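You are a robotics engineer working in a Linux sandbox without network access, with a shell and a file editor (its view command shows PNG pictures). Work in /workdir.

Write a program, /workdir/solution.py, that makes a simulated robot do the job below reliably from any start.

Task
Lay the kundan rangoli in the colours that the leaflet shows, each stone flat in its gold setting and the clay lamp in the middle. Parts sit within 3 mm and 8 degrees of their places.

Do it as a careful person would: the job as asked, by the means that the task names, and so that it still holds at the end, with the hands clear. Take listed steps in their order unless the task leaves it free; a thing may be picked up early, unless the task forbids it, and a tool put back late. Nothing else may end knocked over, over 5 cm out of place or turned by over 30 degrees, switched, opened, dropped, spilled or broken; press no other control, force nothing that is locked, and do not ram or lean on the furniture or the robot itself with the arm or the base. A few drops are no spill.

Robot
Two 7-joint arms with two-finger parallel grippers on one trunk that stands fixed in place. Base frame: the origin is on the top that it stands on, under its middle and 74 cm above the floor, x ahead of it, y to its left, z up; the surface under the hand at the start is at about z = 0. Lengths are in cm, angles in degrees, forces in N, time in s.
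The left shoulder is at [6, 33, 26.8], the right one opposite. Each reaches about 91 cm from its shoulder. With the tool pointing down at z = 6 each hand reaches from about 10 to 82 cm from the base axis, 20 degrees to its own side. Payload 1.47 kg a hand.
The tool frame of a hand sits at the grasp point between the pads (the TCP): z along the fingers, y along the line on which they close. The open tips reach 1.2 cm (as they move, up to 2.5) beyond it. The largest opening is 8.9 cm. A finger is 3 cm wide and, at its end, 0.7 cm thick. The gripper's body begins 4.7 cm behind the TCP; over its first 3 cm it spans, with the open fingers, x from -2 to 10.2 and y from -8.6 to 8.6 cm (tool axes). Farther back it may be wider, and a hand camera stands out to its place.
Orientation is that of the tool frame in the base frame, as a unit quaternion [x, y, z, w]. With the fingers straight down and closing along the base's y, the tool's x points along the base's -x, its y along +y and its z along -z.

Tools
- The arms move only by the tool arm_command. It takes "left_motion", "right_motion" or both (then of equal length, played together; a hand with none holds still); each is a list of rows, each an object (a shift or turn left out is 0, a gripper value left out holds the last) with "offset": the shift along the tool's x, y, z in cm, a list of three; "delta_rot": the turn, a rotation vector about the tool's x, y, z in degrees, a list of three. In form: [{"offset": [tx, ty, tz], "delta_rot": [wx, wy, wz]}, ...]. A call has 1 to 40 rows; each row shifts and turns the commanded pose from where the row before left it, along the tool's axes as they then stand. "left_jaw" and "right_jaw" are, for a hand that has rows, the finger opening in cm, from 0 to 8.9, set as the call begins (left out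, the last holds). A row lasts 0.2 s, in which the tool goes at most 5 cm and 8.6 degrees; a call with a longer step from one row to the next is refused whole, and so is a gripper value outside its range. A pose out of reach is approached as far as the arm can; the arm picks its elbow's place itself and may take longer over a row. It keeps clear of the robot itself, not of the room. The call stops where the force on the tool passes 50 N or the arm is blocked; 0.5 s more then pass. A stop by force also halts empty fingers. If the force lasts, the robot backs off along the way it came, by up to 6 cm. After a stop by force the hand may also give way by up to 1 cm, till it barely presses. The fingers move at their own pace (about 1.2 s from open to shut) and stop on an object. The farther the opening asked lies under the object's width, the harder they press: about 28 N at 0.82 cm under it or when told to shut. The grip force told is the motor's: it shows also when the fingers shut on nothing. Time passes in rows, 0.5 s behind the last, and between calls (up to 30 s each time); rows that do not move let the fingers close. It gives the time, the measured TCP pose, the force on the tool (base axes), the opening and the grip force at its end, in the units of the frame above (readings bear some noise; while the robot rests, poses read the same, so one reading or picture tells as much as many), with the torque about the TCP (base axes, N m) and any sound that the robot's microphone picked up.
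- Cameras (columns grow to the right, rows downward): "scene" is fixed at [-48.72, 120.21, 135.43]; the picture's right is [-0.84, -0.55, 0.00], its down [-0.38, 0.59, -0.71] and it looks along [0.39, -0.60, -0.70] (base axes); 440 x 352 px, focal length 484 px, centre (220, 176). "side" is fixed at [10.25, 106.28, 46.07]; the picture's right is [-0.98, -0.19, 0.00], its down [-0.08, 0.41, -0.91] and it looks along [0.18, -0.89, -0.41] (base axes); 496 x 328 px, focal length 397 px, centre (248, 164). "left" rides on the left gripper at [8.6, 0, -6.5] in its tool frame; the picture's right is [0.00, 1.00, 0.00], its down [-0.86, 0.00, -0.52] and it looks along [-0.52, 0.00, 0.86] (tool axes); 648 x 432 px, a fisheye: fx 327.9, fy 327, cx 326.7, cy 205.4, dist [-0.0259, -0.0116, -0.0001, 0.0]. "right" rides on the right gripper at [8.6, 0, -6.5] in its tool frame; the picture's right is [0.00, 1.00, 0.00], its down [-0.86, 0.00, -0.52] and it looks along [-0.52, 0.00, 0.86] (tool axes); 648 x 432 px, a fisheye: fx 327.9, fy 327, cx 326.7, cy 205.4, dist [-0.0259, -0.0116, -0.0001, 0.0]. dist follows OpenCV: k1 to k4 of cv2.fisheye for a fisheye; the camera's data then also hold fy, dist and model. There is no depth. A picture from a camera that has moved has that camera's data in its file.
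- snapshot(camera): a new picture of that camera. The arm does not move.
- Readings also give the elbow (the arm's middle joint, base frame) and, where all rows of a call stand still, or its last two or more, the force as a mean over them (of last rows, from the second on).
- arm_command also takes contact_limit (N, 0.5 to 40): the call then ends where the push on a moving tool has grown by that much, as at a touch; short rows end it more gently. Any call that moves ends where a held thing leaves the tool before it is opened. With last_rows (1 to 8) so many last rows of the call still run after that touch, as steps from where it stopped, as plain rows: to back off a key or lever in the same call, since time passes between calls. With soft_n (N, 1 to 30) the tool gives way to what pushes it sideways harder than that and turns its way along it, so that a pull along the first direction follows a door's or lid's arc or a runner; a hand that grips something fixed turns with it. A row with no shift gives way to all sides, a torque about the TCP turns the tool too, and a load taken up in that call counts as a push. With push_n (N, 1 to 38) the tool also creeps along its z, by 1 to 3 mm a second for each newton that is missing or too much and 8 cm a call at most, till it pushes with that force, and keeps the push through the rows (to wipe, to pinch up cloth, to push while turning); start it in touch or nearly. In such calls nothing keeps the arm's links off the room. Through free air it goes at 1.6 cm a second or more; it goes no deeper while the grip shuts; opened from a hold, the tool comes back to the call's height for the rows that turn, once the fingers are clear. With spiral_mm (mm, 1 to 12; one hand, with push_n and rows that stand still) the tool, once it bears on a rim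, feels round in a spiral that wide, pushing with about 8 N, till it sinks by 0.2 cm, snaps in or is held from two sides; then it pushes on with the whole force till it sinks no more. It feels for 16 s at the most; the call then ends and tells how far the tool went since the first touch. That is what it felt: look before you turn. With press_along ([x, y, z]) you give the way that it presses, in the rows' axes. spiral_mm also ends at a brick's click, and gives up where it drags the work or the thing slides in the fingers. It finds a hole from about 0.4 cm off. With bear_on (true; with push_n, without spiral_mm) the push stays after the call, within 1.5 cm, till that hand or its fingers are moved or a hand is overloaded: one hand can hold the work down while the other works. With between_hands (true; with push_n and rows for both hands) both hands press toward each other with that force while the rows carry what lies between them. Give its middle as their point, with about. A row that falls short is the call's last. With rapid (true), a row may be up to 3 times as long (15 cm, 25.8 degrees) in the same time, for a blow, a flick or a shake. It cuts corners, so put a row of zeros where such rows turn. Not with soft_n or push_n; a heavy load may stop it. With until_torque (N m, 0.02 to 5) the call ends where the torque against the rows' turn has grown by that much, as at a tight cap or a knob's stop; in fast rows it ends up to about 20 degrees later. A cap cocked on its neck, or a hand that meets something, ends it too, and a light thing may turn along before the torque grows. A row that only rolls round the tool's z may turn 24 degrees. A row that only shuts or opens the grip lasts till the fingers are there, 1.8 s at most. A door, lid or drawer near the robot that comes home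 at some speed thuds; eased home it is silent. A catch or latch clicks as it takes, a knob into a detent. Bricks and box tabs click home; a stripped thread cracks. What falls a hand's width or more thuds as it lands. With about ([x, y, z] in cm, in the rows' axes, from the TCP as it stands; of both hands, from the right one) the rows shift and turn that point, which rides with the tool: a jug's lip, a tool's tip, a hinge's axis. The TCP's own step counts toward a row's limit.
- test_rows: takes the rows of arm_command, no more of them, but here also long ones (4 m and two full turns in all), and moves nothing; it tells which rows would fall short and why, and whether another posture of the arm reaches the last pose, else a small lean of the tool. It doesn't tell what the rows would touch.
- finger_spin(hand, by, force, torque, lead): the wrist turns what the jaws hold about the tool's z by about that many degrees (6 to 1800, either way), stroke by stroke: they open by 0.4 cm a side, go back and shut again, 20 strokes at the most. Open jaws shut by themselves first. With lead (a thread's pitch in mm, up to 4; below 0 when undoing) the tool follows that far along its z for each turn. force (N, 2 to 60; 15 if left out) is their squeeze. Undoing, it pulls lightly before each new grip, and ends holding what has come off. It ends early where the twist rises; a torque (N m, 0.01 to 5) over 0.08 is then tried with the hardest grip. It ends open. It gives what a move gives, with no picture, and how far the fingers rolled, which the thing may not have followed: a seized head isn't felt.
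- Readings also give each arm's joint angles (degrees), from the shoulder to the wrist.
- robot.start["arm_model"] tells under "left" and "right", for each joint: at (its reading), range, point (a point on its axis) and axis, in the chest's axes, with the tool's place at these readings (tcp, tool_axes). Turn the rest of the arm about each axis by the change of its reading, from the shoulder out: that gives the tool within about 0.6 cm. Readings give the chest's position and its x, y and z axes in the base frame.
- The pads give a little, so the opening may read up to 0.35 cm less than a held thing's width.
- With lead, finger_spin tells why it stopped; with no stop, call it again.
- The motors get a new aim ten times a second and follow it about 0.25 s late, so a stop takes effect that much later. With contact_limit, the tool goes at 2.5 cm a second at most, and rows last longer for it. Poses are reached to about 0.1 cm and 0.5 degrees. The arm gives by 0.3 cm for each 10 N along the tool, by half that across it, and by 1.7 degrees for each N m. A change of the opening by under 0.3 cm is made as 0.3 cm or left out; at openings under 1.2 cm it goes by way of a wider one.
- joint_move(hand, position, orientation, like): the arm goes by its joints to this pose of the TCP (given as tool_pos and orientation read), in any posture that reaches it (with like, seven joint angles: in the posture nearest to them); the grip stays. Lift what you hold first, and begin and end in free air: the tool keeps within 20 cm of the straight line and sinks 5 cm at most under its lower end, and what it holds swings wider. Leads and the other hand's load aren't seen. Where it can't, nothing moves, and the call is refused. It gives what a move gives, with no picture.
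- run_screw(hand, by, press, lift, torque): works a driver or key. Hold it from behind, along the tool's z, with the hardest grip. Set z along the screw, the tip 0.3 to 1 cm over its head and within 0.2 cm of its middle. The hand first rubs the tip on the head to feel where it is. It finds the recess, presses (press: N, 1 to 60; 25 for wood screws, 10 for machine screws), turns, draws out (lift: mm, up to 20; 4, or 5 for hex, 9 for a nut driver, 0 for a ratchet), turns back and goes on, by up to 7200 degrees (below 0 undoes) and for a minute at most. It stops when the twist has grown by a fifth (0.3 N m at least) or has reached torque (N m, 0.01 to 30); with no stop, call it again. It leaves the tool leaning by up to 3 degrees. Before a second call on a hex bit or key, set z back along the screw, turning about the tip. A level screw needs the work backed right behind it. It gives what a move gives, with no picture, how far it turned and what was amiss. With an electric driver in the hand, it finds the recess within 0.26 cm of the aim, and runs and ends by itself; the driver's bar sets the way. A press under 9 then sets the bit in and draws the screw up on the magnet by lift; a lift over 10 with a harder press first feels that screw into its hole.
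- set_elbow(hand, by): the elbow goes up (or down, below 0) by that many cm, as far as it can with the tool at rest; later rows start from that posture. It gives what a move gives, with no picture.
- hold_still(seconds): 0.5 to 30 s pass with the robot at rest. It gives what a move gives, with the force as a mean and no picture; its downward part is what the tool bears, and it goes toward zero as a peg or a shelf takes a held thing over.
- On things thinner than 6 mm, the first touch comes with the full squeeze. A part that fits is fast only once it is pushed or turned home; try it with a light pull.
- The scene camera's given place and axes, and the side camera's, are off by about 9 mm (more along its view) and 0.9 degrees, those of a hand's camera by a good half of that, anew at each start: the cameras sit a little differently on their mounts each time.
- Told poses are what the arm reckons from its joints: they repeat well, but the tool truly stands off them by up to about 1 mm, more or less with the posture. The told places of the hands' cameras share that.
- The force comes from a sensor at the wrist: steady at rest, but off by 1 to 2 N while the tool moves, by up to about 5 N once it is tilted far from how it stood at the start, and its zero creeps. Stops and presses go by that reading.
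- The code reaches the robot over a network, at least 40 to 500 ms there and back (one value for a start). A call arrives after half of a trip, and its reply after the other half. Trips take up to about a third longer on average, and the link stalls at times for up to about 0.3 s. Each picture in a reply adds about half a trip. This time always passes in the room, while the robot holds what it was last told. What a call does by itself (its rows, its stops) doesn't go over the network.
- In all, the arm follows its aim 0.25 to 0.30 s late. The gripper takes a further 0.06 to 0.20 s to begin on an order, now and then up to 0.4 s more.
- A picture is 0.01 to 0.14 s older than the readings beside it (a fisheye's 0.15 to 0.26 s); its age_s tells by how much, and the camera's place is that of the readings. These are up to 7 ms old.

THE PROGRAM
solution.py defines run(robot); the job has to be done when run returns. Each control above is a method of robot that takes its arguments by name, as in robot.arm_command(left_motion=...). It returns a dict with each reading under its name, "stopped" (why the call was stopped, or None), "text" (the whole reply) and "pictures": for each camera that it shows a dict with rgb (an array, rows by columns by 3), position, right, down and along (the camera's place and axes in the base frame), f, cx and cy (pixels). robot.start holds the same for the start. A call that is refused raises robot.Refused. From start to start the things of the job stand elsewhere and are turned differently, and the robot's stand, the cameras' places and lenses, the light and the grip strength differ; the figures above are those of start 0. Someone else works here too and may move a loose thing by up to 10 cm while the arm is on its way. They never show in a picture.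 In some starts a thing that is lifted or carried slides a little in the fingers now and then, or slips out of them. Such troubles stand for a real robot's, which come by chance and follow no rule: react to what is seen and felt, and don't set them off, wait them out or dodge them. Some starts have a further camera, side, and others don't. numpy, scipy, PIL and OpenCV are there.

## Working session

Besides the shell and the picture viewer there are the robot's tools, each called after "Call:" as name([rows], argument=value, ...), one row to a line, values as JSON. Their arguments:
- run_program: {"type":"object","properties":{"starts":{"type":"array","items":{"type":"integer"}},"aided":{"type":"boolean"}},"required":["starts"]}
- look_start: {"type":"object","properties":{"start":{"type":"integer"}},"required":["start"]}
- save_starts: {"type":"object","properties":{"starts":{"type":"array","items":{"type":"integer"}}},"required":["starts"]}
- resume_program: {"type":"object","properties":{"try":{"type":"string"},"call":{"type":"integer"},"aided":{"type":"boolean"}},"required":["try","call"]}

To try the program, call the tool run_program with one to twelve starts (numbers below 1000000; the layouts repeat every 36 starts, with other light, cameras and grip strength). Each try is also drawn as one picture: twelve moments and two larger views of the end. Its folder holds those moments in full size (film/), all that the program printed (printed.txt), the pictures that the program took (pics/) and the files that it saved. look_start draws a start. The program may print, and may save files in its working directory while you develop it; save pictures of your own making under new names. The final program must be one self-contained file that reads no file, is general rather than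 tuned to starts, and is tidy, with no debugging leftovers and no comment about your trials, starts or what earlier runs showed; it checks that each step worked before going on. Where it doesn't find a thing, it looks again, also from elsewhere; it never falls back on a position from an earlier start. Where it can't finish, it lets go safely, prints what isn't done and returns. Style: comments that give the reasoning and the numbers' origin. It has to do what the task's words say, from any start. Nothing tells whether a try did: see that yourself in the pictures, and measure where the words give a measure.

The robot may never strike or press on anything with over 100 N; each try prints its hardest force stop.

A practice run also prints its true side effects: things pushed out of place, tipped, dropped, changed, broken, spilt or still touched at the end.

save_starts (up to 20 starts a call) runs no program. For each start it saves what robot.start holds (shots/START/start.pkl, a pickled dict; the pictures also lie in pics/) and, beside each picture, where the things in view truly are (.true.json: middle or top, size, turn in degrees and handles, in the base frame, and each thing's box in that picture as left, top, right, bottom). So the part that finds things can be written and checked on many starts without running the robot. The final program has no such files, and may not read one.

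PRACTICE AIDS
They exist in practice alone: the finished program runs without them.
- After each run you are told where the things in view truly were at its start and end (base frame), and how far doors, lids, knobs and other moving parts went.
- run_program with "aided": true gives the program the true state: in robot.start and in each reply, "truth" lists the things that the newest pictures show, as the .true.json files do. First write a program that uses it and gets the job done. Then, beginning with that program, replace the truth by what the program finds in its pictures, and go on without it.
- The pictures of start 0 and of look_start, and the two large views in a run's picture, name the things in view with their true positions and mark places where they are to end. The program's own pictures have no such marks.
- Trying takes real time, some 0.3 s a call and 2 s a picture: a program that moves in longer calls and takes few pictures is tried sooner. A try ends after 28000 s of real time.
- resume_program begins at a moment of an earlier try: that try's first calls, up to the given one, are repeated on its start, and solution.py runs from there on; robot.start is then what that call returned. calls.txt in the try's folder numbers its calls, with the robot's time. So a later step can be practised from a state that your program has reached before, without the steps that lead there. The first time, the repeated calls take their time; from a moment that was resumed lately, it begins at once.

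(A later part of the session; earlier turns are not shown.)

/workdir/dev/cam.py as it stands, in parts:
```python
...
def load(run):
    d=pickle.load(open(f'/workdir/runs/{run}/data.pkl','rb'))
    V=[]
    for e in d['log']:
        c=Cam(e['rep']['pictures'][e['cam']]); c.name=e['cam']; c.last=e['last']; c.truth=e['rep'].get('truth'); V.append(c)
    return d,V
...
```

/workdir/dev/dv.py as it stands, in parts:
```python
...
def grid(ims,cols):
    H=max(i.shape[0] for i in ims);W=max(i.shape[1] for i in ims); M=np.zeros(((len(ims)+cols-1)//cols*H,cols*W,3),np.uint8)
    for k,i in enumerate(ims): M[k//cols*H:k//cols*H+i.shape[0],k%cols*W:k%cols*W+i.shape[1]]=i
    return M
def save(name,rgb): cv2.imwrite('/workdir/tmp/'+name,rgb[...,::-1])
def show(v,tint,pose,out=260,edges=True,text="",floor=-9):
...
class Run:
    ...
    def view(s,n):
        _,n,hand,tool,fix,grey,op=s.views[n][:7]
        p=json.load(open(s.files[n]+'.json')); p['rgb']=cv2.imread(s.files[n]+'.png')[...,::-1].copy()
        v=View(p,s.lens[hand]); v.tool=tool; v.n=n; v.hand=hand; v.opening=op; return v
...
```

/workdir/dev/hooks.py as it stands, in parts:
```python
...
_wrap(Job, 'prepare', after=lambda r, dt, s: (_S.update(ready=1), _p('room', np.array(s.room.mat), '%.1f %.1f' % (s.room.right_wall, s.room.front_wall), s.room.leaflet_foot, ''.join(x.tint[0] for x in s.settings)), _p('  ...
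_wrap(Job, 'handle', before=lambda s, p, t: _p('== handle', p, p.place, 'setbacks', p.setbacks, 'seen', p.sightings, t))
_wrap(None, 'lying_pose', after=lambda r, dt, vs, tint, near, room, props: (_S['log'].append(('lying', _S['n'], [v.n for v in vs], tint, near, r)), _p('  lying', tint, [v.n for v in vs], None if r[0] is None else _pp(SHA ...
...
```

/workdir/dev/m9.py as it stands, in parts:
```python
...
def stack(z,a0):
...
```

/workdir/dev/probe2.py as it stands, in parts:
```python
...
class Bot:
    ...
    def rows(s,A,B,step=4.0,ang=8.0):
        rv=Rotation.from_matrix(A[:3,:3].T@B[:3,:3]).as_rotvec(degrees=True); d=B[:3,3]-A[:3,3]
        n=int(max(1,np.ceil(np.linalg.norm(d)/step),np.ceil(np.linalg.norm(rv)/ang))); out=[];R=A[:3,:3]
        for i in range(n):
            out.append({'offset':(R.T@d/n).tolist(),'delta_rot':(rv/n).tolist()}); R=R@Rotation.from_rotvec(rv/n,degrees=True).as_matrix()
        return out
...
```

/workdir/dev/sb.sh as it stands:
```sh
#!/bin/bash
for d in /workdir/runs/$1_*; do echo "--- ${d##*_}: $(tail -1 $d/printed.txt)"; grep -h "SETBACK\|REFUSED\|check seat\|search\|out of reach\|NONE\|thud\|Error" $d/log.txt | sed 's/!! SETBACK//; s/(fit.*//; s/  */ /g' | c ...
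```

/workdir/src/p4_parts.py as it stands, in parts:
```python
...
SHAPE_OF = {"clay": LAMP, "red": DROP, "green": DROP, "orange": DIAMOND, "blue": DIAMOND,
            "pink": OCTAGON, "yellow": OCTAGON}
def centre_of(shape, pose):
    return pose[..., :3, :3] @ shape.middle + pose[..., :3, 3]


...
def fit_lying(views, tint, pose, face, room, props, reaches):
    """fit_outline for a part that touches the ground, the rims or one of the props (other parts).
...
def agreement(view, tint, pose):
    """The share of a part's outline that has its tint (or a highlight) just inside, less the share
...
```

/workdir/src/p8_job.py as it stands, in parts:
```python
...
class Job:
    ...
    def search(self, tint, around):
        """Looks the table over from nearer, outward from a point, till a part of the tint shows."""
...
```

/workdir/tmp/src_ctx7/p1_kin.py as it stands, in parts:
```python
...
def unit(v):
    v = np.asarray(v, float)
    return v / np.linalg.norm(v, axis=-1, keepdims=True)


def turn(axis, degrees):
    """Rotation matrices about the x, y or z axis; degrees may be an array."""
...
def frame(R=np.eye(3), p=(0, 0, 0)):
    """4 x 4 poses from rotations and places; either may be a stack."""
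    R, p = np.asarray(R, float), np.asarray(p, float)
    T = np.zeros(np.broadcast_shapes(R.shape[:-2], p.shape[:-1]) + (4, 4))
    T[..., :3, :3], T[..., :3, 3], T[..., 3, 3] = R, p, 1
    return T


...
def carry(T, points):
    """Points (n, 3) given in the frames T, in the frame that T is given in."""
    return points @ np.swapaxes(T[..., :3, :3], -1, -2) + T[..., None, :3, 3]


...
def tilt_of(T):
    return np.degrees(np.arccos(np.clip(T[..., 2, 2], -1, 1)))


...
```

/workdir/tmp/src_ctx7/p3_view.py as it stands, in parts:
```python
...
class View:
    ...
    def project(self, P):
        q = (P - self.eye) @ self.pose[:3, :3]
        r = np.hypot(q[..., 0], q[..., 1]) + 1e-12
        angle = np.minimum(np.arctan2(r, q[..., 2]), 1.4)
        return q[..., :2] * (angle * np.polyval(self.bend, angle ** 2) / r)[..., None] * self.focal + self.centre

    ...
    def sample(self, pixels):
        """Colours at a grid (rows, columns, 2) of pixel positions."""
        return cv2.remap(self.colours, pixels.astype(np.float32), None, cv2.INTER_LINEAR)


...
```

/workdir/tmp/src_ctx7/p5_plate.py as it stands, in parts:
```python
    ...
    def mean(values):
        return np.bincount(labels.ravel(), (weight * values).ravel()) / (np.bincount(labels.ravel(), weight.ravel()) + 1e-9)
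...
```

Call:
run_program(starts=[58,61,62,66], aided=true)

```text
start 58: the program ran to its end; ended at 1469 s after 629 calls; force stops 0; side effects: none; picture: runs/025_start58/film.png
truly, at the start (base frame, cm): drop stone middle [43.0, -45.4, 1.5], turned 41.0 degrees; drop stone middle [32.8, 20.8, 1.9], turned 149.0 degrees; drop stone middle [18.0, -30.0, 1.6], turned -56.0 degrees; drop stone middle [35.8, 45.3, 1.0], turned -2.0 degrees; drop stone middle [14.3, 11.2, 1.0], turned -39.0 degrees; drop stone middle [49.9, 36.1, 1.9], turned 100.0 degrees; diamond stone middle [34.3, -23.1, 1.9], turned 88.0 degrees; diamond stone middle [32.1, -51.6, 1.0], turned -131.0 degrees; diamond stone middle [52.5, -30.6, 1.5], turned 171.0 degrees; diamond stone middle [19.5, 33.4, 1.9], turned 73.0 degrees; diamond stone middle [48.0, 24.5, 1.9], turned 29.0 degrees; diamond stone middle [48.5, -36.7, 1.9], turned -154.0 degrees; octagon stone middle [38.9, -24.8, 1.9], turned 110.0 degrees; octagon stone middle [7.3, -42.4, 1.0], turned -51.0 degrees; octagon stone middle [35.8, 29.9, 1.9], turned -30.0 degrees; octagon stone middle [47.8, 15.0, 1.9], turned 97.0 degrees
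truly, at the end (base frame, cm): drop stone middle [43.0, -45.5, 1.5], turned 41.0 degrees; drop stone middle [34.7, 21.3, 1.9], turned 137.0 degrees; drop stone middle [17.9, -30.0, 1.6], turned -57.0 degrees; drop stone middle [35.8, 45.3, 1.0], turned -2.0 degrees; drop stone middle [42.6, 18.6, 1.9], turned -60.0 degrees; drop stone middle [49.9, 36.1, 1.9], turned 100.0 degrees; diamond stone middle [34.3, -23.1, 1.9], turned 88.0 degrees; diamond stone middle [32.1, -51.6, 1.0], turned -131.0 degrees; diamond stone middle [52.5, -30.6, 1.5], turned 170.0 degrees; diamond stone middle [23.9, 16.8, 1.9], turned 27.0 degrees; diamond stone middle [48.0, 24.5, 1.9], turned 29.0 degrees; diamond stone middle [48.5, -36.7, 1.9], turned -154.0 degrees; octagon stone middle [38.9, -24.8, 1.9], turned 110.0 degrees; octagon stone middle [35.8, 29.9, 1.9], turned -30.0 degrees; octagon stone middle [26.2, 25.4, 1.9], turned -144.0 degrees; octagon stone middle [27.7, -34.1, 1.9], turned 112.0 degrees
| r->1: 0/0 90/None 180/1 | r->0: 180/1 ! 0/0 | r->1: 0/0 90/5 180/1 | r->0: 180/1 92/None ! 93/None ! 179/None ! 180/1 | r->1: 179/None | r->0: 179/None 91/None 0/0 | g->1: 0/0 90/5 ! 90/5 ! 90/5 ! 90/5 90/3 | g->0: 90/3 0/0 | g->1: 0/0 90/None 180/1 | g->0: 180/1 90/None 0/0 | g->1: 0/0 90/3 180/1 | g->0: 180/1 90/4 0/0 | o->1: 0/0 90/3 180/1 | o->0: 180/1 90/2 0/0 | p->1: 0/0 90/2 180/1 | p->0: 180/1 90/2 0/0
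laid 0 setbacks 7 calls 629 real 1173

start 61: the program ran to its end; ended at 1343 s after 613 calls; force stops 0; side effects: none; picture: runs/025_start61/film.png
truly, at the start (base frame, cm): drop stone middle [18.8, -29.0, 1.0], turned 82.0 degrees; drop stone middle [27.8, 57.1, 1.9], turned -176.0 degrees; drop stone middle [6.2, -14.2, 1.0], turned -78.0 degrees; drop stone middle [39.4, 40.1, 1.9], turned -99.0 degrees; drop stone middle [12.3, 56.8, 1.0], turned 114.0 degrees; drop stone middle [30.2, 43.9, 1.9], turned -45.0 degrees; diamond stone middle [26.6, -7.0, 1.9], turned -7.0 degrees; diamond stone middle [49.9, -15.6, 1.9], turned -27.0 degrees; diamond stone middle [45.3, -22.0, 1.9], turned 110.0 degrees; diamond stone middle [50.2, 52.2, 1.9], turned 28.0 degrees; diamond stone middle [40.5, 47.1, 1.9], turned 122.0 degrees; diamond stone middle [12.4, -7.2, 1.0], turned -96.0 degrees; octagon stone middle [35.2, -26.7, 1.0], turned 16.0 degrees; octagon stone middle [31.3, -12.5, 1.9], turned -43.0 degrees; octagon stone middle [50.3, 37.6, 1.9], turned -5.0 degrees; octagon stone middle [35.8, 62.8, 1.0], turned -67.0 degrees
truly, at the end (base frame, cm): drop stone middle [18.8, -29.0, 1.0], turned 82.0 degrees; drop stone middle [27.8, 57.1, 1.9], turned -176.0 degrees; drop stone middle [6.2, -14.2, 1.0], turned -78.0 degrees; drop stone middle [39.4, 40.1, 1.9], turned -99.0 degrees; drop stone middle [36.9, -5.6, 1.9], turned 90.0 degrees; drop stone middle [30.2, 43.9, 1.9], turned -45.0 degrees; diamond stone middle [26.6, -7.0, 1.9], turned -7.0 degrees; diamond stone middle [49.9, -15.6, 1.9], turned -27.0 degrees; diamond stone middle [45.3, -22.0, 1.9], turned 110.0 degrees; diamond stone middle [35.9, -18.7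, 1.9], turned -126.0 degrees; diamond stone middle [40.5, 47.1, 1.9], turned 122.0 degrees; diamond stone middle [12.4, -7.2, 1.0], turned -96.0 degrees; octagon stone middle [35.2, -26.7, 1.0], turned 16.0 degrees; octagon stone middle [31.3, -12.5, 1.9], turned -43.0 degrees; octagon stone middle [50.3, 37.6, 1.9], turned -5.0 degrees; octagon stone middle [35.8, 62.8, 1.0], turned -67.0 degrees
| r->1: 0/0 92/None 180/1 | r->0: 180/1 91/None 0/0 | r->1: 0/0 90/3 180/1 | r->0: 180/1 90/4 0/0 | r->1: 0/0 90/3 ! 90/2 ! 90/3 180/1 | r->0: 180/1 90/4 0/0 | g->1: 0/0 ! 0/0 ! 0/0 ! 0/0 ! 0/0 ! 0/0 ! | g->0: 0/0 | g->1: 0/0 ! 0/0 ! 0/0 ! 0/0 ! 0/0 ! 0/0 ! | g->0: 0/0 | g->1: 0/0 ! 0/0 ! 0/0 ! 0/0 ! 0/0 ! 0/0 ! | g->0: 0/0 | o->1: 0/0 90/3 180/1 | o->0: 180/1 90/2 0/0 | p->1: 0/0 90/2 180/1 | p->0: 180/1 90/2 ! 0/0
laid 0 setbacks 21 calls 613 real 1038

start 62: the program ran to its end; ended at 1870 s after 712 calls; force stops 0; side effects: none; picture: runs/025_start62/film.png
truly, at the start (base frame, cm): drop stone middle [42.5, -35.7, 1.9], turned 3.0 degrees; drop stone middle [42.1, 19.1, 1.9], turned 38.0 degrees; drop stone middle [39.1, -61.2, 1.0], turned -81.0 degrees; drop stone middle [42.9, 10.8, 1.9], turned 165.0 degrees; drop stone middle [28.1, 34.9, 1.0], turned -172.0 degrees; drop stone middle [10.6, 8.8, 1.0], turned 130.0 degrees; diamond stone middle [25.4, -58.9, 1.0], turned 152.0 degrees; diamond stone middle [17.0, -42.0, 1.4], turned 163.0 degrees; diamond stone middle [30.8, -35.6, 1.9], turned 169.0 degrees; diamond stone middle [18.6, 29.0, 1.4], turned 155.0 degrees; diamond stone middle [28.7, 7.3, 1.9], turned 160.0 degrees; diamond stone middle [14.6, -47.8, 1.0], turned 175.0 degrees; octagon stone middle [38.0, -42.9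, 1.9], turned -166.0 degrees; octagon stone middle [28.6, -48.3, 1.9], turned 96.0 degrees; octagon stone middle [49.7, 16.2, 1.9], turned 93.0 degrees; octagon stone middle [40.4, 36.0, 1.0], turned -77.0 degrees
truly, at the end (base frame, cm): drop stone middle [42.6, -35.7, 1.9], turned 3.0 degrees; drop stone middle [42.1, 19.1, 1.9], turned 38.0 degrees; drop stone middle [39.1, -61.2, 1.0], turned -81.0 degrees; drop stone middle [37.4, 8.6, 1.9], turned 4.0 degrees; drop stone middle [30.0, 20.1, 1.9], turned -161.0 degrees; drop stone middle [10.6, 8.8, 1.0], turned 130.0 degrees; diamond stone middle [25.4, -58.9, 1.0], turned 152.0 degrees; diamond stone middle [16.9, -42.0, 1.4], turned 163.0 degrees; diamond stone middle [30.8, -35.6, 1.9], turned 169.0 degrees; diamond stone middle [45.4, 4.9, 1.9], turned -113.0 degrees; diamond stone middle [28.7, 7.3, 1.9], turned 160.0 degrees; diamond stone middle [14.6, -47.8, 1.0], turned 175.0 degrees; octagon stone middle [38.0, -42.9, 1.9], turned -166.0 degrees; octagon stone middle [28.6, -48.3, 1.9], turned 96.0 degrees; octagon stone middle [49.7, 16.2, 1.9], turned 93.0 degrees; octagon stone middle [40.4, 36.0, 1.0], turned -77.0 degrees
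| r->1: 0/0 90/4 ! 90/5 180/1 | r->0: 180/1 ! 180/1 90/4 0/0 | r->1: 0/0 90/4 180/1 | r->0: 180/1 90/4 0/0 | r->1: 0/0 90/3 90/5 90/5 90/5 90/5 | r->0: ! 90/3 0/0 | g->1: 0/0 91/None 180/1 | g->0: 180/1 90/5 ! 90/5 0/0 | g->1: 0/0 90/5 90/4 0/0 90/5 90/3 | g->0: 90/5 90/5 0/0 | g->1: 0/0 90/5 90/5 180/1 | g->0: 180/1 90/4 0/0 | o->1: 22/None 90/3 180/1 | o->0: 180/1 90/3 0/0 | p->1: 25/None 90/2 | p->0:
laid 0 setbacks 4 calls 712 real 1450

start 66: the program ran to its end; ended at 1651 s after 702 calls; force stops 0; side effects: none; picture: runs/025_start66/film.png
truly, at the start (base frame, cm): drop stone middle [45.2, -17.2, 1.9], turned -179.0 degrees; drop stone middle [20.1, 42.5, 1.9], turned -150.0 degrees; drop stone middle [10.6, -10.0, 1.0], turned -120.0 degrees; drop stone middle [31.1, 54.2, 1.0], turned -137.0 degrees; drop stone middle [16.7, 29.5, 1.5], turned 169.0 degrees; drop stone middle [39.2, 26.5, 1.9], turned 138.0 degrees; diamond stone middle [37.3, -42.8, 1.0], turned -5.0 degrees; diamond stone middle [54.1, -18.5, 1.0], turned 96.0 degrees; diamond stone middle [20.0, -35.8, 1.4], turned 57.0 degrees; diamond stone middle [50.5, 35.2, 1.9], turned -82.0 degrees; diamond stone middle [48.5, 43.1, 1.9], turned -173.0 degrees; diamond stone middle [17.8, -19.8, 1.5], turned -98.0 degrees; octagon stone middle [25.1, -32.9, 1.9], turned 15.0 degrees; octagon stone middle [10.9, -22.7, 1.0], turned -175.0 degrees; octagon stone middle [24.7, 31.9, 1.9], turned -51.0 degrees; octagon stone middle [11.0, 46.4, 1.0], turned 145.0 degrees
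truly, at the end (base frame, cm): drop stone middle [45.2, -17.2, 1.9], turned -179.0 degrees; drop stone middle [44.1, 24.0, 1.9], turned -59.0 degrees; drop stone middle [36.6, -28.2, 1.9], turned -179.0 degrees; drop stone middle [34.7, -17.1, 1.9], turned 143.0 degrees; drop stone middle [36.9, 35.5, 1.9], turned -155.0 degrees; drop stone middle [66.1, 33.6, 1.6], turned 31.0 degrees; diamond stone middle [37.3, -42.8, 1.0], turned -5.0 degrees; diamond stone middle [54.1, -18.5, 1.0], turned 96.0 degrees; diamond stone middle [20.0, -35.8, 1.4], turned 56.0 degrees; diamond stone middle [50.5, 35.2, 1.9], turned -82.0 degrees; diamond stone middle [48.5, 43.1, 1.9], turned -173.0 degrees; diamond stone middle [17.7, -19.8, 1.4], turned -99.0 degrees; octagon stone middle [25.1, -32.9, 1.9], turned 15.0 degrees; octagon stone middle [10.9, -22.7, 1.0], turned -175.0 degrees; octagon stone middle [24.7, 31.9, 1.9], turned -50.0 degrees; octagon stone middle [11.0, 46.4, 1.0], turned 145.0 degrees
| r->1: 11/None 90/5 180/1 | r->0: 180/1 180/1 ! 0/0 | r->1: 0/0 90/4 0/0 90/3 ! 90/3 180/1 | r->0: 180/1 180/1 180/1 180/1 90/4 0/0 | r->1: 0/0 90/3 ! 90/3 ! 90/3 180/1 | r->0: 180/1 90/4 0/0 | g->1: 0/0 90/5 ! 0/0 90/4 0/0 91/None | g->0: 180/1 90/2 180/1 90/2 0/0 | g->1: 0/0 90/5 180/1 | g->0: 180/1 90/2 90/2 0/0 | g->1: 0/0 ! ! 0/0 90/3 180/1 | g->0: 180/1 90/4 0/0 | o->1: | o->0: | p->1: | p->0:
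laid 0 setbacks 9 calls 702 real 1348
```

```bash
cd /workdir && dev/sb.sh 025 | awk '{k=$0; sub(/^\[[^]]*\]/,"",k); if(k!=p) print; p=k}' | cut -c1-140
```

```text
--- start58: laid 0 setbacks 7 calls 629 real 1173
[ 74 157] REFUSED joint_move it found no way there; nothing moved [ 75. -8.5 -7.9 143.9 -15.8 76.1 24.4] [ 97.
[ 93 197] the red drop is not in the fingers 
[ 180 405] the red drop is no longer where it was 
[ 189 426] the red drop is not in the fingers 
[ 197 438] grasp NONE
[ 271 624] the green drop is not where it was measured 
[ 601 1401] REFUSED joint_move it found no way there; nothing moved [ 58.4 -11.2 0.6 154.6 -28.7 70. -26.6] [ 
--- start61: laid 0 setbacks 21 calls 613 real 1038
[ 110 233] REFUSED joint_move it found no way there; nothing moved [ 22.1 19.2 -3.3 117.1 37.8 74.2 62.5] [ 22
[ 208 480] the red drop is not where it was measured 
[ 284 654] the green drop is not where it was measured 
[ 604 1326] the pink octagon is not in the fingers 
--- start62: laid 0 setbacks 4 calls 712 real 1450
[ 71 159] the red drop is not where it was measured 
[ 106 245] the red drop is no longer where it was 
[ 152 362] REFUSED joint_move it found no way there; nothing moved [ 82.3 4.2 -14.4 141.4 -38.8 71.5 150.1] [ 
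[ 302 763] the red drop is no longer where it was 
[ 376 964] the green drop is not where it was measured 
--- start66: laid 0 setbacks 9 calls 702 real 1348
[ 116 248] the red drop is no longer where it was 
[ 176 389] the red drop is not where it was measured 
[ 394 895] the arm did not arrive: stopped (left hand): the held thing left the tool; the commanded pose is no
[ 394 895] the green drop is not in the fingers 
[ 437 996] REFUSED joint_move it found no way there; nothing moved [ 40.1 -26.8 -42.8 167.8 -123.3 15.8 -67.4]
[ 621 1456] REFUSED joint_move it found no way there; nothing moved [ 47.2 -32.4 -57.7 168.2 -125.1 16.6 -79.3
[ 623 1464] the arm did not arrive: stopped (left hand): the held thing left the tool; the commanded pose is n
[ 623 1464] the green drop is not in the fingers 
[ 631 1476] the green drop is no longer where it was 
```

```bash
cd /workdir && sl(){ awk -F'[][ ]+' -v a=$2 -v b=$3 '$2>=a && $2<=b' runs/$1/log.txt | grep -v "plate \|touch\|seated" | cut -c1-200 | sed 's/  */ /g'; }; sl 025_start61 275 312; echo; sl 025_start61 195 225; echo; sl 025_start58 262 285
```

```text
[ 279 645] lying green [277, 279] [39.39 40.03 1.93] tilt 0.2 yaw -98.6 face 0 score 0.85 props 0 cpu 0.7 TRUE d=[-0.01 -0.07 0.03] yaw -99.0 tilt 0
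[ 279 645] lying blue [277, 279] None face None score 0.00 props 0 cpu 0.0 
[ 279 645] grasp left ASIDE tool [39.6 41.38 4.02] tilt 40 open 4.4 cost 326 q [-40. 12. 5. 128. 28. 72. 30.] cpu 0.8
[ 280 648] joint_move left at [38.9 43.76 12.48] w 4.68 F [0.3, -0.9, -0.6] OFF 10 [-13. -11. -2. 150. -0. 40. 46.] [-27. -3. 2. 138. 13. 62. 39.] [-16. -3. -9. 138. 13. 61. 40.
[ 282 649] refit 282 [39.4 40.04 1.91] tilt 0.1 yaw -98.8 score 0.93 TRUE d=[ 0. -0.06 0.01] yaw -99.0 tilt 0
[ 283 654] arm_command left at [39.56 41.42 4.02] w 4.36 F [0.3, -1.2, -0.7] 
[ 284 654] !! SETBACK the green drop is not where it was measured (fit 0.14)
[ 285 657] == flip green drop [39.4 40.04 1.91] to 1
[ 290 663] lying green [288, 290] [39.37 40.04 1.9 ] tilt 0.0 yaw -98.2 face 0 score 0.82 props 0 cpu 0.6 TRUE d=[-0.03 -0.06 -0. ] yaw -99.0 tilt 0
[ 290 663] lying blue [288, 290] [40.45 47.13 1.83] tilt 0.1 yaw -57.9 face 0 score 0.65 props 0 cpu 0.3 TRUE d=[-0.05 0.03 -0.07] yaw 122.0 tilt 0
[ 290 663] grasp left ASIDE tool [39.57 41.39 3.98] tilt 40 open 4.4 cost 327 q [-39. 11. 4. 129. 29. 72. 30.] cpu 0.8
[ 292 668] refit 292 [39.4 40.04 1.9 ] tilt 0.1 yaw -98.8 score 0.92 TRUE d=[ 0. -0.06 0. ] yaw -99.0 tilt 0
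[ 293 673] arm_command left at [39.55 41.4 4.03] w 4.36 F [0.6, -1.0, -0.7] 
[ 294 673] !! SETBACK the green drop is not where it was measured (fit 0.25)
[ 295 676] == flip green drop [39.4 40.04 1.9 ] to 1
[ 300 681] lying green [298, 300] [39.36 40.04 1.9 ] tilt 0.0 yaw -98.3 face 0 score 0.83 props 0 cpu 0.7 TRUE d=[-0.04 -0.06 0. ] yaw -99.0 tilt 0
[ 300 681] grasp left ASIDE tool [39.56 41.39 3.99] tilt 40 open 4.4 cost 327 q [-39. 11. 4. 129. 29. 72. 30.] cpu 0.9
[ 302 686] refit 302 [39.37 40.05 1.88] tilt 0.0 yaw -98.7 score 0.91 TRUE d=[-0.03 -0.05 -0.02] yaw -99.0 tilt 0
[ 303 691] arm_command left at [39.55 41.36 3.9 ] w 4.36 F [0.7, -0.8, -0.7] 
[ 304 691] !! SETBACK the green drop is not where it was measured (fit 0.20)
[ 305 694] == flip green drop [39.37 40.05 1.88] to 1
[ 310 700] lying green [308, 310] [39.37 40.04 1.91] tilt 0.1 yaw -98.2 face 0 score 0.82 props 0 cpu 0.7 TRUE d=[-0.03 -0.06 0.01] yaw -99.0 tilt 0
[ 310 700] grasp left ASIDE tool [39.56 41.39 3.99] tilt 40 open 4.4 cost 327 q [-39. 11. 4. 129. 29. 72. 30.] cpu 0.8
[ 312 704] refit 312 [39.38 40.05 1.9 ] tilt 0.0 yaw -98.7 score 0.92 TRUE d=[-0.02 -0.05 -0. ] yaw -99.0 tilt 0

[ 197 450] set down [35.95 -5.1 3.54] tilt 88.1 yaw -156.4 tool [35.18 -3.09 4.6 ] tilt 58
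[ 198 458] arm_command right at [35.15 -3.01 4.63] w 3.28 F [0.0, 0.2, 0.7] STOP:in row 31 (right hand): the force on the tool changed by as mu 
[ 199 462] arm_command right at [34.45 2.33 10.63] w 4.48 F [0.3, -0.1, 0.1] 
[ 199 462] == flip red drop [35.92 -5.02 3.56] to 1
[ 204 471] lying red [202, 204] [37.4 -4.62 2.56] tilt 89.9 yaw -149.2 face 3 score 0.81 props 0 cpu 0.8 TRUE d=[-0.1 -0.02 -0.04] yaw -149.0 tilt 90
[ 204 471] grasp right ASIDE tool [39.07 -3.63 4.25] tilt 24 open 3.1 cost 158 q [ 42. 25. -3. 104. 5. 75. 6.] cpu 1.0
[ 206 475] refit 206 [37.39 -4.64 2.55] tilt 90.0 yaw -149.1 score 0.70 TRUE d=[-0.11 -0.04 -0.05] yaw -149.0 tilt 90
[ 207 480] arm_command right at [38.97 -3.66 4.2 ] w 3.08 F [-0.1, 0.5, -0.4] 
[ 208 480] !! SETBACK the red drop is not where it was measured (fit 0.63)
[ 209 482] == flip red drop [37.39 -4.64 2.55] to 1
[ 213 488] lying red [211, 213] [37.39 -4.64 2.56] tilt 90.2 yaw -149.8 face 3 score 0.76 props 0 cpu 0.7 TRUE d=[-0.11 -0.04 -0.04] yaw -149.0 tilt 90
[ 215 491] lying red [211, 213, 215] [37.53 -4.85 2.57] tilt 89.9 yaw -149.7 face 2 score 0.68 props 0 cpu 1.2 TRUE d=[ 0.03 -0.25 -0.03] yaw -149.0 tilt 90
[ 215 491] grasp right ASIDE tool [39.2 -3.87 4.26] tilt 24 open 3.1 cost 157 q [ 43. 25. -4. 104. 5. 75. 6.] cpu 1.1
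[ 217 496] refit 217 [37.52 -4.82 2.56] tilt 89.8 yaw -149.4 score 0.50 TRUE d=[ 0.02 -0.22 -0.04] yaw -149.0 tilt 90
[ 218 500] arm_command right at [39.14 -3.9 4.18] w 3.08 F [-0.1, -0.5, 0.5] 
[ 219 500] !! SETBACK the red drop is not where it was measured (fit 0.41)
[ 220 503] == flip red drop [37.52 -4.82 2.56] to 1
[ 224 508] lying red [222, 224] [37.39 -4.64 2.57] tilt 90.2 yaw -149.9 face 3 score 0.75 props 0 cpu 0.8 TRUE d=[-0.11 -0.04 -0.03] yaw -149.0 tilt 90

[ 265 612] lying green [263, 265] [35.02 20.27 2.5 ] tilt 90.2 yaw 148.7 face 5 score 0.74 props 0 cpu 0.8 TRUE d=[ 0.02 -0.03 -0. ] yaw 148.0 tilt 90
[ 267 615] lying green [263, 265, 267] [35.01 20.27 2.46] tilt 90.3 yaw 148.6 face 5 score 0.72 props 0 cpu 1.1 TRUE d=[ 0.01 -0.03 -0.04] yaw 148.0 tilt 90
[ 267 615] grasp left ASIDE tool [36.05 19.64 4.19] tilt 32 open 3.1 cost 147 q [ 15. 14. 12. 122. -5. 77. -2.] cpu 1.0
[ 269 619] refit 269 [34.99 20.28 2.43] tilt 90.3 yaw 148.7 score 0.62 TRUE d=[-0.01 -0.02 -0.07] yaw 148.0 tilt 90
[ 270 624] arm_command left at [36.04 19.63 4.17] w 3.08 F [0.1, -0.1, -0.4] 
[ 271 624] !! SETBACK the green drop is not where it was measured (fit 0.38)
[ 272 626] == flip green drop [34.99 20.28 2.43] to 1
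[ 276 631] lying green [274, 276] [34.84 19.97 2.48] tilt 89.8 yaw 147.4 face 4 score 0.72 props 0 cpu 0.7 TRUE d=[-0.16 -0.33 -0.02] yaw 148.0 tilt 90
[ 278 634] lying green [274, 276, 278] [35.01 20.23 2.48] tilt 90.3 yaw 148.6 face 5 score 0.66 props 0 cpu 1.1 TRUE d=[ 0.01 -0.07 -0.02] yaw 148.0 tilt 90
[ 278 634] grasp left ASIDE tool [36.05 19.6 4.2 ] tilt 32 open 3.1 cost 147 q [ 15. 14. 12. 122. -5. 77. -2.] cpu 1.1
[ 280 638] refit 280 [34.99 20.24 2.44] tilt 90.4 yaw 148.8 score 0.61 TRUE d=[-0.01 -0.06 -0.06] yaw 148.0 tilt 90
[ 281 642] arm_command left at [36.05 19.59 4.13] w 3.08 F [0.1, -0.3, -0.7] 
[ 282 642] !! SETBACK the green drop is not where it was measured (fit 0.40)
[ 283 645] == flip green drop [34.99 20.24 2.44] to 1
```

```bash
cd /workdir/dev && cat > t_v.py <<'EOF'
from dv import *
ims=[]
for name,n,m in (('025_start61',284,279),('025_start61',208,204),('025_start61',219,215),('025_start58',271,267),('025_start62',71,None),('025_start66',176,None)):
    R=Run(name); e=[e for e in R.log if e[0]=='lying' and e[1]<n and e[3] in('red','green')][-1]
    v=R.view(n); pose=e[5][0]; tint=e[3]
    ims.append(show(v,tint,pose,330,text='%s %d ag %.2f'%(name[-2:],n,agreement(v,tint,pose))))
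save('a.png',grid(ims,3))
EOF
python t_v.py
```

```text
(no output)
```

View /workdir/tmp/a.png

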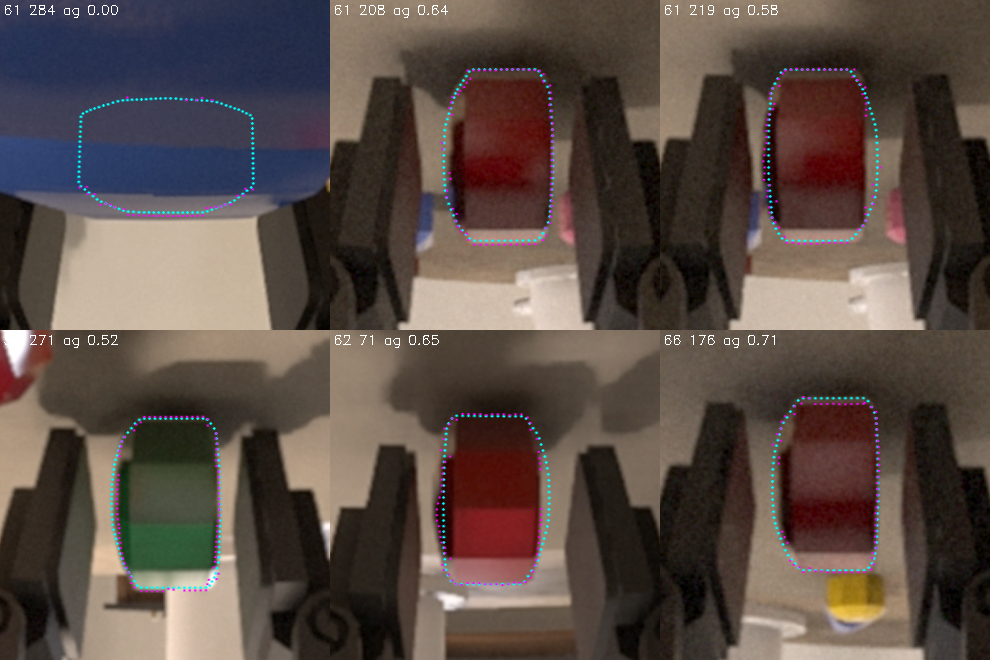

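```bash
cd /workdir/dev && cat > t_side.py <<'EOF'
# collects on-side cases with the true crown direction, told by the outcome
from dv import *
import re
cases=[]
for f in sorted(glob.glob('/workdir/runs/0[12]*/log.txt')):
    name=f.split('/')[-2]
    if int(name[:3])<16: continue
    Ls=open(f).read().splitlines()
    try: R=Run(name)
    except Exception as e: continue
    for i,l in enumerate(Ls):
        if 'grasp ' in l and 'ASIDE' in l: g=int(l[1:5]); 
        if '== handle' in l or '== flip' in l: tint=l.split()[l.split().index('==')+2]; n0=int(l[1:5]); g=None
        if 'set down' in l and g:
            es=[e for e in R.log if e[0]=='lying' and n0<e[1]<=g and e[3]==tint and e[5][0] is not None]
            if not es: continue
            es=[e for e in es if np.linalg.norm(e[4]-es[0][4])<2]; e=es[-1]
            if abs(tilt_of(e[5][0])-90)>12: continue
            t=float(re.search(r'tilt ([\d.]+)',l).group(1)); p=re.search(r'\[\s*([-\d.]+)\s+([-\d.]+)',l[12:]).groups(); res=None
            for k in Ls[i+1:]:
                m=re.search(r'lying %s \[.*?\] \[\s*([-\d.]+)\s+([-\d.]+).*? tilt ([\d.]+)'%tint,k)
                if m and abs(float(m.group(1))-float(p[0]))+abs(float(m.group(2))-float(p[1]))<4: res=float(m.group(3)); break
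            if res is None or abs(res-90)<60 or abs(t-90)<30: continue
            right=(t>90)==(res>90)
            cases.append(dict(run=name,tint=tint,views=e[2],near=e[4],pose=e[5][0],face=e[5][1],right=right,crown=e[5][0][:3,2]*(1 if right else -1),n=g))
pickle.dump(cases,open('/workdir/tmp/side.pkl','wb')); print(len(cases),[(c['run'],c['tint'],c['views']) for c in cases if not c['right']])
ims={1:[],-1:[]}
for c in cases[::3]:
    R=Run(c['run'])
    for n in c['views'][:2]:
        v=R.view(n); d=unit(v.eye-c['near'])@c['crown']
        if abs(d)>.2:
            sh=SHAPE_OF[c['tint']]; cc=v.project(centre_of(sh,c['pose'])); h=(sh.radius+.6)*328/np.linalg.norm(c['near']-v.eye); g=np.linspace(-h,h,140)
            im=cv2.remap(v.picture['rgb'],(np.stack(np.meshgrid(g,g),-1)+cc).astype(np.float32),None,cv2.INTER_CUBIC); im=(255*(im/255.)**.7).astype(np.uint8)
            cv2.putText(im,'%.2f'%d,(3,14),0,.45,(255,255,255)); ims[int(np.sign(d))].append(im)
save('a.png',grid(ims[1][:16]+ims[-1][:16],8))
EOF
python t_side.py
```

```text
78 [('019_start11', 'pink', [439, 441]), ('019_start23', 'orange', [302, 304]), ('023_start53', 'green', [250, 252]), ('025_start62', 'green', [429, 431, 433]), ('025_start66', 'red', [140, 142]), ('025_start66', 'green', [414, 416, 418]), ('025_start66', 'green', [648, 650, 652])]
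```

View /workdir/tmp/a.png

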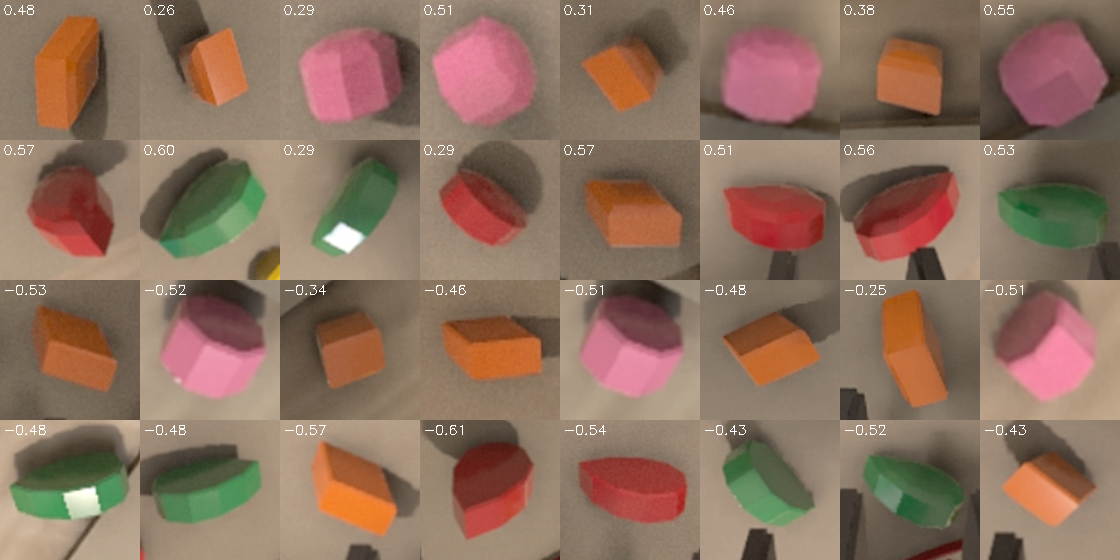

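```bash
cd /workdir/dev && cat > t_side2.py <<'EOF'
from dv import *
cases=pickle.load(open('/workdir/tmp/side.pkl','rb')); rows=[]; runs={}
def flipped(sh,T):
    # the same body the other way round
    return T@frame(turn('x',180),[0,0,1.64])
for c in cases:
    R=runs.setdefault(c['run'],None) or Run(c['run']); runs[c['run']]=R; sh=SHAPE_OF[c['tint']]
    T=c['pose'] if c['right'] else flipped(sh,c['pose'])
    ns=list(c['views'])+[n for n in R.views if c['n']<n<=c['n']+4][:1]
    for n in ns:
        v=R.view(n); d=unit(v.eye-c['near'])@c['crown']
        U=T if d<0 else flipped(sh,T)   # hypothesis: underside faces the camera
        k=len(sh.corners)//5; ring=sh.corners[k:2*k]; ring=np.concatenate([ring+(np.roll(ring,-1,0)-ring)*u for u in (0,.25,.5,.75)])
        P=np.array([ring*[s,s,0] for s in (.15,.3,.45,.6,.72)])
        col=v.sample(v.project(carry(U,P))); b=np.log(col.mean(-1)+6)
        W=carry(U,P); up=(W[...,2]-carry(U,np.zeros((1,3)))[0,2]); hi=up>np.percentile(up,85); mid=np.abs(up)<.4; lo=up<np.percentile(up,20)
        px=v.project(W).reshape(-1,2); A=np.c_[px-px.mean(0),np.ones(len(px))]; res=b.ravel()-A@np.linalg.lstsq(A,b.ravel(),rcond=None)[0]
        sc=[fit_lying([v],c['tint'],X,None,R.room,[],(4,2.5))[1] for X in (T,flipped(sh,T))]
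        rows.append((d,b.std(),np.median(b[hi])-np.median(b[mid]),np.median(b[hi])-np.median(b[lo]),res.std(),sc[0]-sc[1],sh.name,c['run'],n))
pickle.dump(rows,open('/workdir/tmp/side2.pkl','wb'))
A=np.array([r[:6] for r in rows])
for lo,hi in ((-.7,-.45),(-.45,-.3),(-.3,-.15),(-.15,0),(0,.15),(.15,.3),(.3,.45),(.45,.7)):
    m=(A[:,0]>lo)&(A[:,0]<=hi); print((lo,hi),m.sum(),*[np.percentile(A[m,k],[0,10,50,90,100]).round(2) for k in (1,2,5)])
EOF
python t_side2.py
```

```text
(-0.7, -0.45) 46 [0.04 0.05 0.08 0.16 0.2 ] [-0.11  0.    0.04  0.18  0.35] [-0.06 -0.01  0.01  0.05  0.12]
(-0.45, -0.3) 12 [0.03 0.05 0.14 0.19 0.19] [-0.02  0.01  0.09  0.3   0.33] [-0.05  0.01  0.04  0.16  0.2 ]
(-0.3, -0.15) 16 [0.03 0.03 0.07 0.28 0.38] [-0.02  0.    0.04  0.36  0.43] [-0.27 -0.    0.12  0.22  0.24]
(-0.15, 0) 35 [0.02 0.06 0.13 0.26 0.32] [-0.07 -0.01  0.12  0.39  0.73] [-0.18 -0.    0.2   0.27  0.36]
(0, 0.15) 38 [0.02 0.04 0.11 0.21 0.46] [-0.21 -0.01  0.04  0.33  0.69] [-0.36 -0.03  0.16  0.32  0.39]
(0.15, 0.3) 25 [0.03 0.07 0.11 0.17 0.18] [-0.09 -0.05  0.03  0.29  0.32] [-0.    0.03  0.08  0.17  0.24]
(0.3, 0.45) 13 [0.04 0.08 0.11 0.15 0.16] [-0.04  0.03  0.18  0.25  0.27] [-0.04 -0.01  0.04  0.09  0.13]
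(0.45, 0.7) 54 [0.05 0.09 0.13 0.17 0.24] [-0.14  0.01  0.16  0.38  0.51] [-0.07 -0.05  0.    0.04  0.07]
```

```bash
cd /workdir && sl(){ awk -F'[][ ]+' -v a=$2 -v b=$3 '$2>=a && $2<=b' runs/$1/log.txt | grep "lying\|set down\|grasp\|SETB" | cut -c1-200 | sed 's/  */ /g; s/props . cpu ...//; s/q \[.*//'; }; sl 025_start62 431 450; echo; sl 025_start66 142 160; echo; sl 025_start66 416 436; echo; sl 025_start66 650 668; echo;  sl 025_start66 205 270; grep -h "lying" runs/025_*/log.txt | grep "tilt 90$" | python3 -c "
import sys,re,numpy as np
rows=[]
for l in sys.stdin:
    v=re.search(r'lying \w+ \[(.*?)\]',l).group(1).count(',')+1; d=np.array(re.search(r'd=\[(.*?)\]',l).group(1).split(),float); rows.append((v,np.hypot(d[0],d[1])))
r=np.array(rows)
for v in (2,3): print(v,(r[:,0]==v).sum(),np.histogram(r[r[:,0]==v,1],[0,.1,.15,.2,.25,.3,1])[0])
"
```

```text
[ 431 1108] lying green [429, 431] [38.34 10.49 2.5 ] tilt 90.2 yaw -24.9 face 5 score 0.84  TRUE d=[ 0.04 -0.01 -0. ] yaw -25.0 tilt 90
[ 433 1111] lying green [429, 431, 433] [38.46 10.76 2.47] tilt 89.9 yaw -25.6 face 4 score 0.79  TRUE d=[ 0.16 0.26 -0.03] yaw -25.0 tilt 90
[ 433 1111] lying green [429, 431, 433] [42.15 19.08 1.95] tilt 0.2 yaw 38.7 face 0 score 0.75  TRUE d=[ 0.05 -0.02 0.05] yaw 38.0 tilt 0
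[ 433 1111] grasp left ASIDE tool [37.29 10.85 4.56] tilt 27 open 3.7 cost 156 
[ 440 1132] set down [37.92 9.39 2.89] tilt 132.0 yaw 107.3 tool [37. 8.08 4.66] tilt 43
[ 446 1151] lying green [444, 446] [37.8 8.37 1.9 ] tilt 0.1 yaw 121.2 face 0 score 0.80  TRUE d=[ 0. -0.03 0. ] yaw 122.0 tilt 0
[ 446 1151] grasp left ASIDE tool [38.34 7.48 4.07] tilt 32 open 4.4 cost 332 

[ 142 306] lying red [140, 142] [ 36.37 -21.23 2.5 ] tilt 89.9 yaw -171.0 face 4 score 0.72  TRUE d=[ 0.07 -0.23 -0. ] yaw -171.0 tilt 90
[ 142 306] grasp right ASIDE tool [ 37.73 -21.01 4.48] tilt 32 open 3.1 cost 144 
[ 149 323] set down [ 36.02 -21.23 2.89] tilt 132.0 yaw -72.7 tool [ 36.6 -19.77 4.62] tilt 42
[ 155 340] lying red [153, 155] [ 36.22 -20. 1.93] tilt 0.0 yaw -58.1 face 0 score 0.83  TRUE d=[ 0.02 -0. 0.03] yaw -58.0 tilt 0
[ 155 340] grasp right ASIDE tool [ 35.67 -19.12 4.09] tilt 32 open 4.4 cost 332 

[ 416 946] lying green [414, 416] [35.59 26.68 2.48] tilt 90.0 yaw 175.2 face 4 score 0.76  TRUE d=[-0.11 -0.32 -0.02] yaw 176.0 tilt 90
[ 418 949] lying green [414, 416, 418] [35.59 26.75 2.47] tilt 89.9 yaw 175.3 face 4 score 0.66  TRUE d=[-0.11 -0.25 -0.03] yaw 176.0 tilt 90
[ 418 949] lying green [414, 416, 418] [35.61 27.01 2.45] tilt 90.8 yaw 175.8 face None score 0.67  TRUE d=[-0.09 0.01 -0.05] yaw 176.0 tilt 90
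[ 418 949] grasp left ASIDE tool [36.81 26.66 4.19] tilt 32 open 3.1 cost 147 
[ 425 966] set down [41.66 27.24 2.97] tilt 132.0 yaw 162.7 tool [42.36 26.05 4.51] tilt 42
[ 431 981] lying green [429, 431] [42.51 26.85 1.88] tilt 0.0 yaw 179.3 face 0 score 0.80  TRUE d=[-0.09 -0.05 -0.02] yaw 179.0 tilt 0
[ 431 981] grasp left ASIDE tool [42.42 26.85 3.96] tilt 40 open 4.4 cost 364 

[ 650 1522] lying green [648, 650] [37.36 26.43 2.59] tilt 89.9 yaw -177.6 face 2 score 0.84  TRUE d=[-0.04 -0.37 -0.01] yaw -177.0 tilt 90
[ 652 1525] lying green [648, 650, 652] [37.31 26.75 2.56] tilt 90.4 yaw -177.2 face 3 score 0.78  TRUE d=[-0.09 -0.05 -0.04] yaw -177.0 tilt 90
[ 652 1525] lying green [648, 650, 652] [44.08 24.06 1.87] tilt 180.0 yaw -58.9 face 1 score 0.81  TRUE d=[-0.02 0.06 -0.03] yaw -59.0 tilt 180
[ 652 1525] grasp left ASIDE tool [39.24 26.86 4.25] tilt 24 open 3.1 cost 158 
[ 659 1542] set down [35.64 27.12 3.01] tilt 132.0 yaw 169.7 tool [36.83 28.33 4.84] tilt 53
[ 666 1560] lying green [664, 666] [36.97 27.62 2.05] tilt 0.1 yaw 154.4 face 0 score 0.29  TRUE d=[-0.13 0.22 0.15] yaw 156.0 tilt 180
[ 668 1565] lying green [664, 666, 668] [37.05 27.42 1.91] tilt 180.0 yaw 156.0 face 1 score 0.79  TRUE d=[-0.05 0.02 0.01] yaw 156.0 tilt 180
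[ 668 1565] lying green [664, 666, 668] [44.07 24.09 1.89] tilt 180.0 yaw -58.8 face 1 score 0.74  TRUE d=[-0.03 0.09 -0.01] yaw -59.0 tilt 180

[ 210 464] set down [ 35.79 -14.8 3.29] tilt 91.6 yaw 176.3 tool [ 36.74 -12.73 4.95] tilt 61
[ 218 486] lying red [216, 218] [ 36.37 -16.88 1.93] tilt 180.0 yaw -165.6 face 1 score 0.89  TRUE d=[0.07 0.02 0.03] yaw -165.0 tilt 180
[ 218 486] grasp right ASIDE tool [ 38.12 -16.43 3.98] tilt 32 open 4.4 cost 321 
[ 226 506] set down [ 35.76 -20.9 3.3 ] tilt 91.7 yaw -153.9 tool [ 35.6 -18.7 4.96] tilt 61
[ 233 525] lying red [231, 233] [ 37.33 -22.52 1.93] tilt 180.0 yaw -152.2 face 1 score 0.87  TRUE d=[ 0.03 -0.02 0.03] yaw -152.0 tilt 180
[ 233 525] grasp right ASIDE tool [ 38.68 -21.8 4.12] tilt 24 open 4.4 cost 332 
[ 241 543] set down [ 35.74 -20.85 3.32] tilt 99.0 yaw -170.1 tool [ 35.63 -18.75 4.97] tilt 61
[ 248 562] lying red [246, 248] [ 37.27 -23.09 1.94] tilt 179.9 yaw -159.6 face 1 score 0.83  TRUE d=[0.07 0.01 0.04] yaw -160.0 tilt 180
[ 248 562] lying red [246, 248] [ 37.28 -23.09 2.33] tilt 0.1 yaw -159.6 face 0 score 0.86  TRUE d=[0.08 0.01 0.43] yaw -160.0 tilt 180
[ 248 562] grasp right ASIDE tool [ 39.09 -22.41 4.2 ] tilt 32 open 4.4 cost 326 
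[ 256 581] set down [ 35.76 -20.9 3.29] tilt 91.7 yaw -153.9 tool [ 35.52 -18.5 5.02] tilt 61
[ 263 600] lying red [261, 263] [ 35.83 -20.33 2.54] tilt 90.0 yaw -147.4 face 5 score 0.75  TRUE d=[-0.17 0.27 0.04] yaw -149.0 tilt 90
[ 265 604] lying red [261, 263, 265] [ 35.98 -20.6 2.51] tilt 90.2 yaw -149.2 face 4 score 0.77  TRUE d=[-0.02 0. 0.01] yaw -149.0 tilt 90
[ 265 604] grasp right ASIDE tool [ 36.82 -20.1 4.37] tilt 24 open 3.1 cost 133 
2 78 [43  9  2  2  1 21]
3 55 [43  6  1  0  3  2]
```

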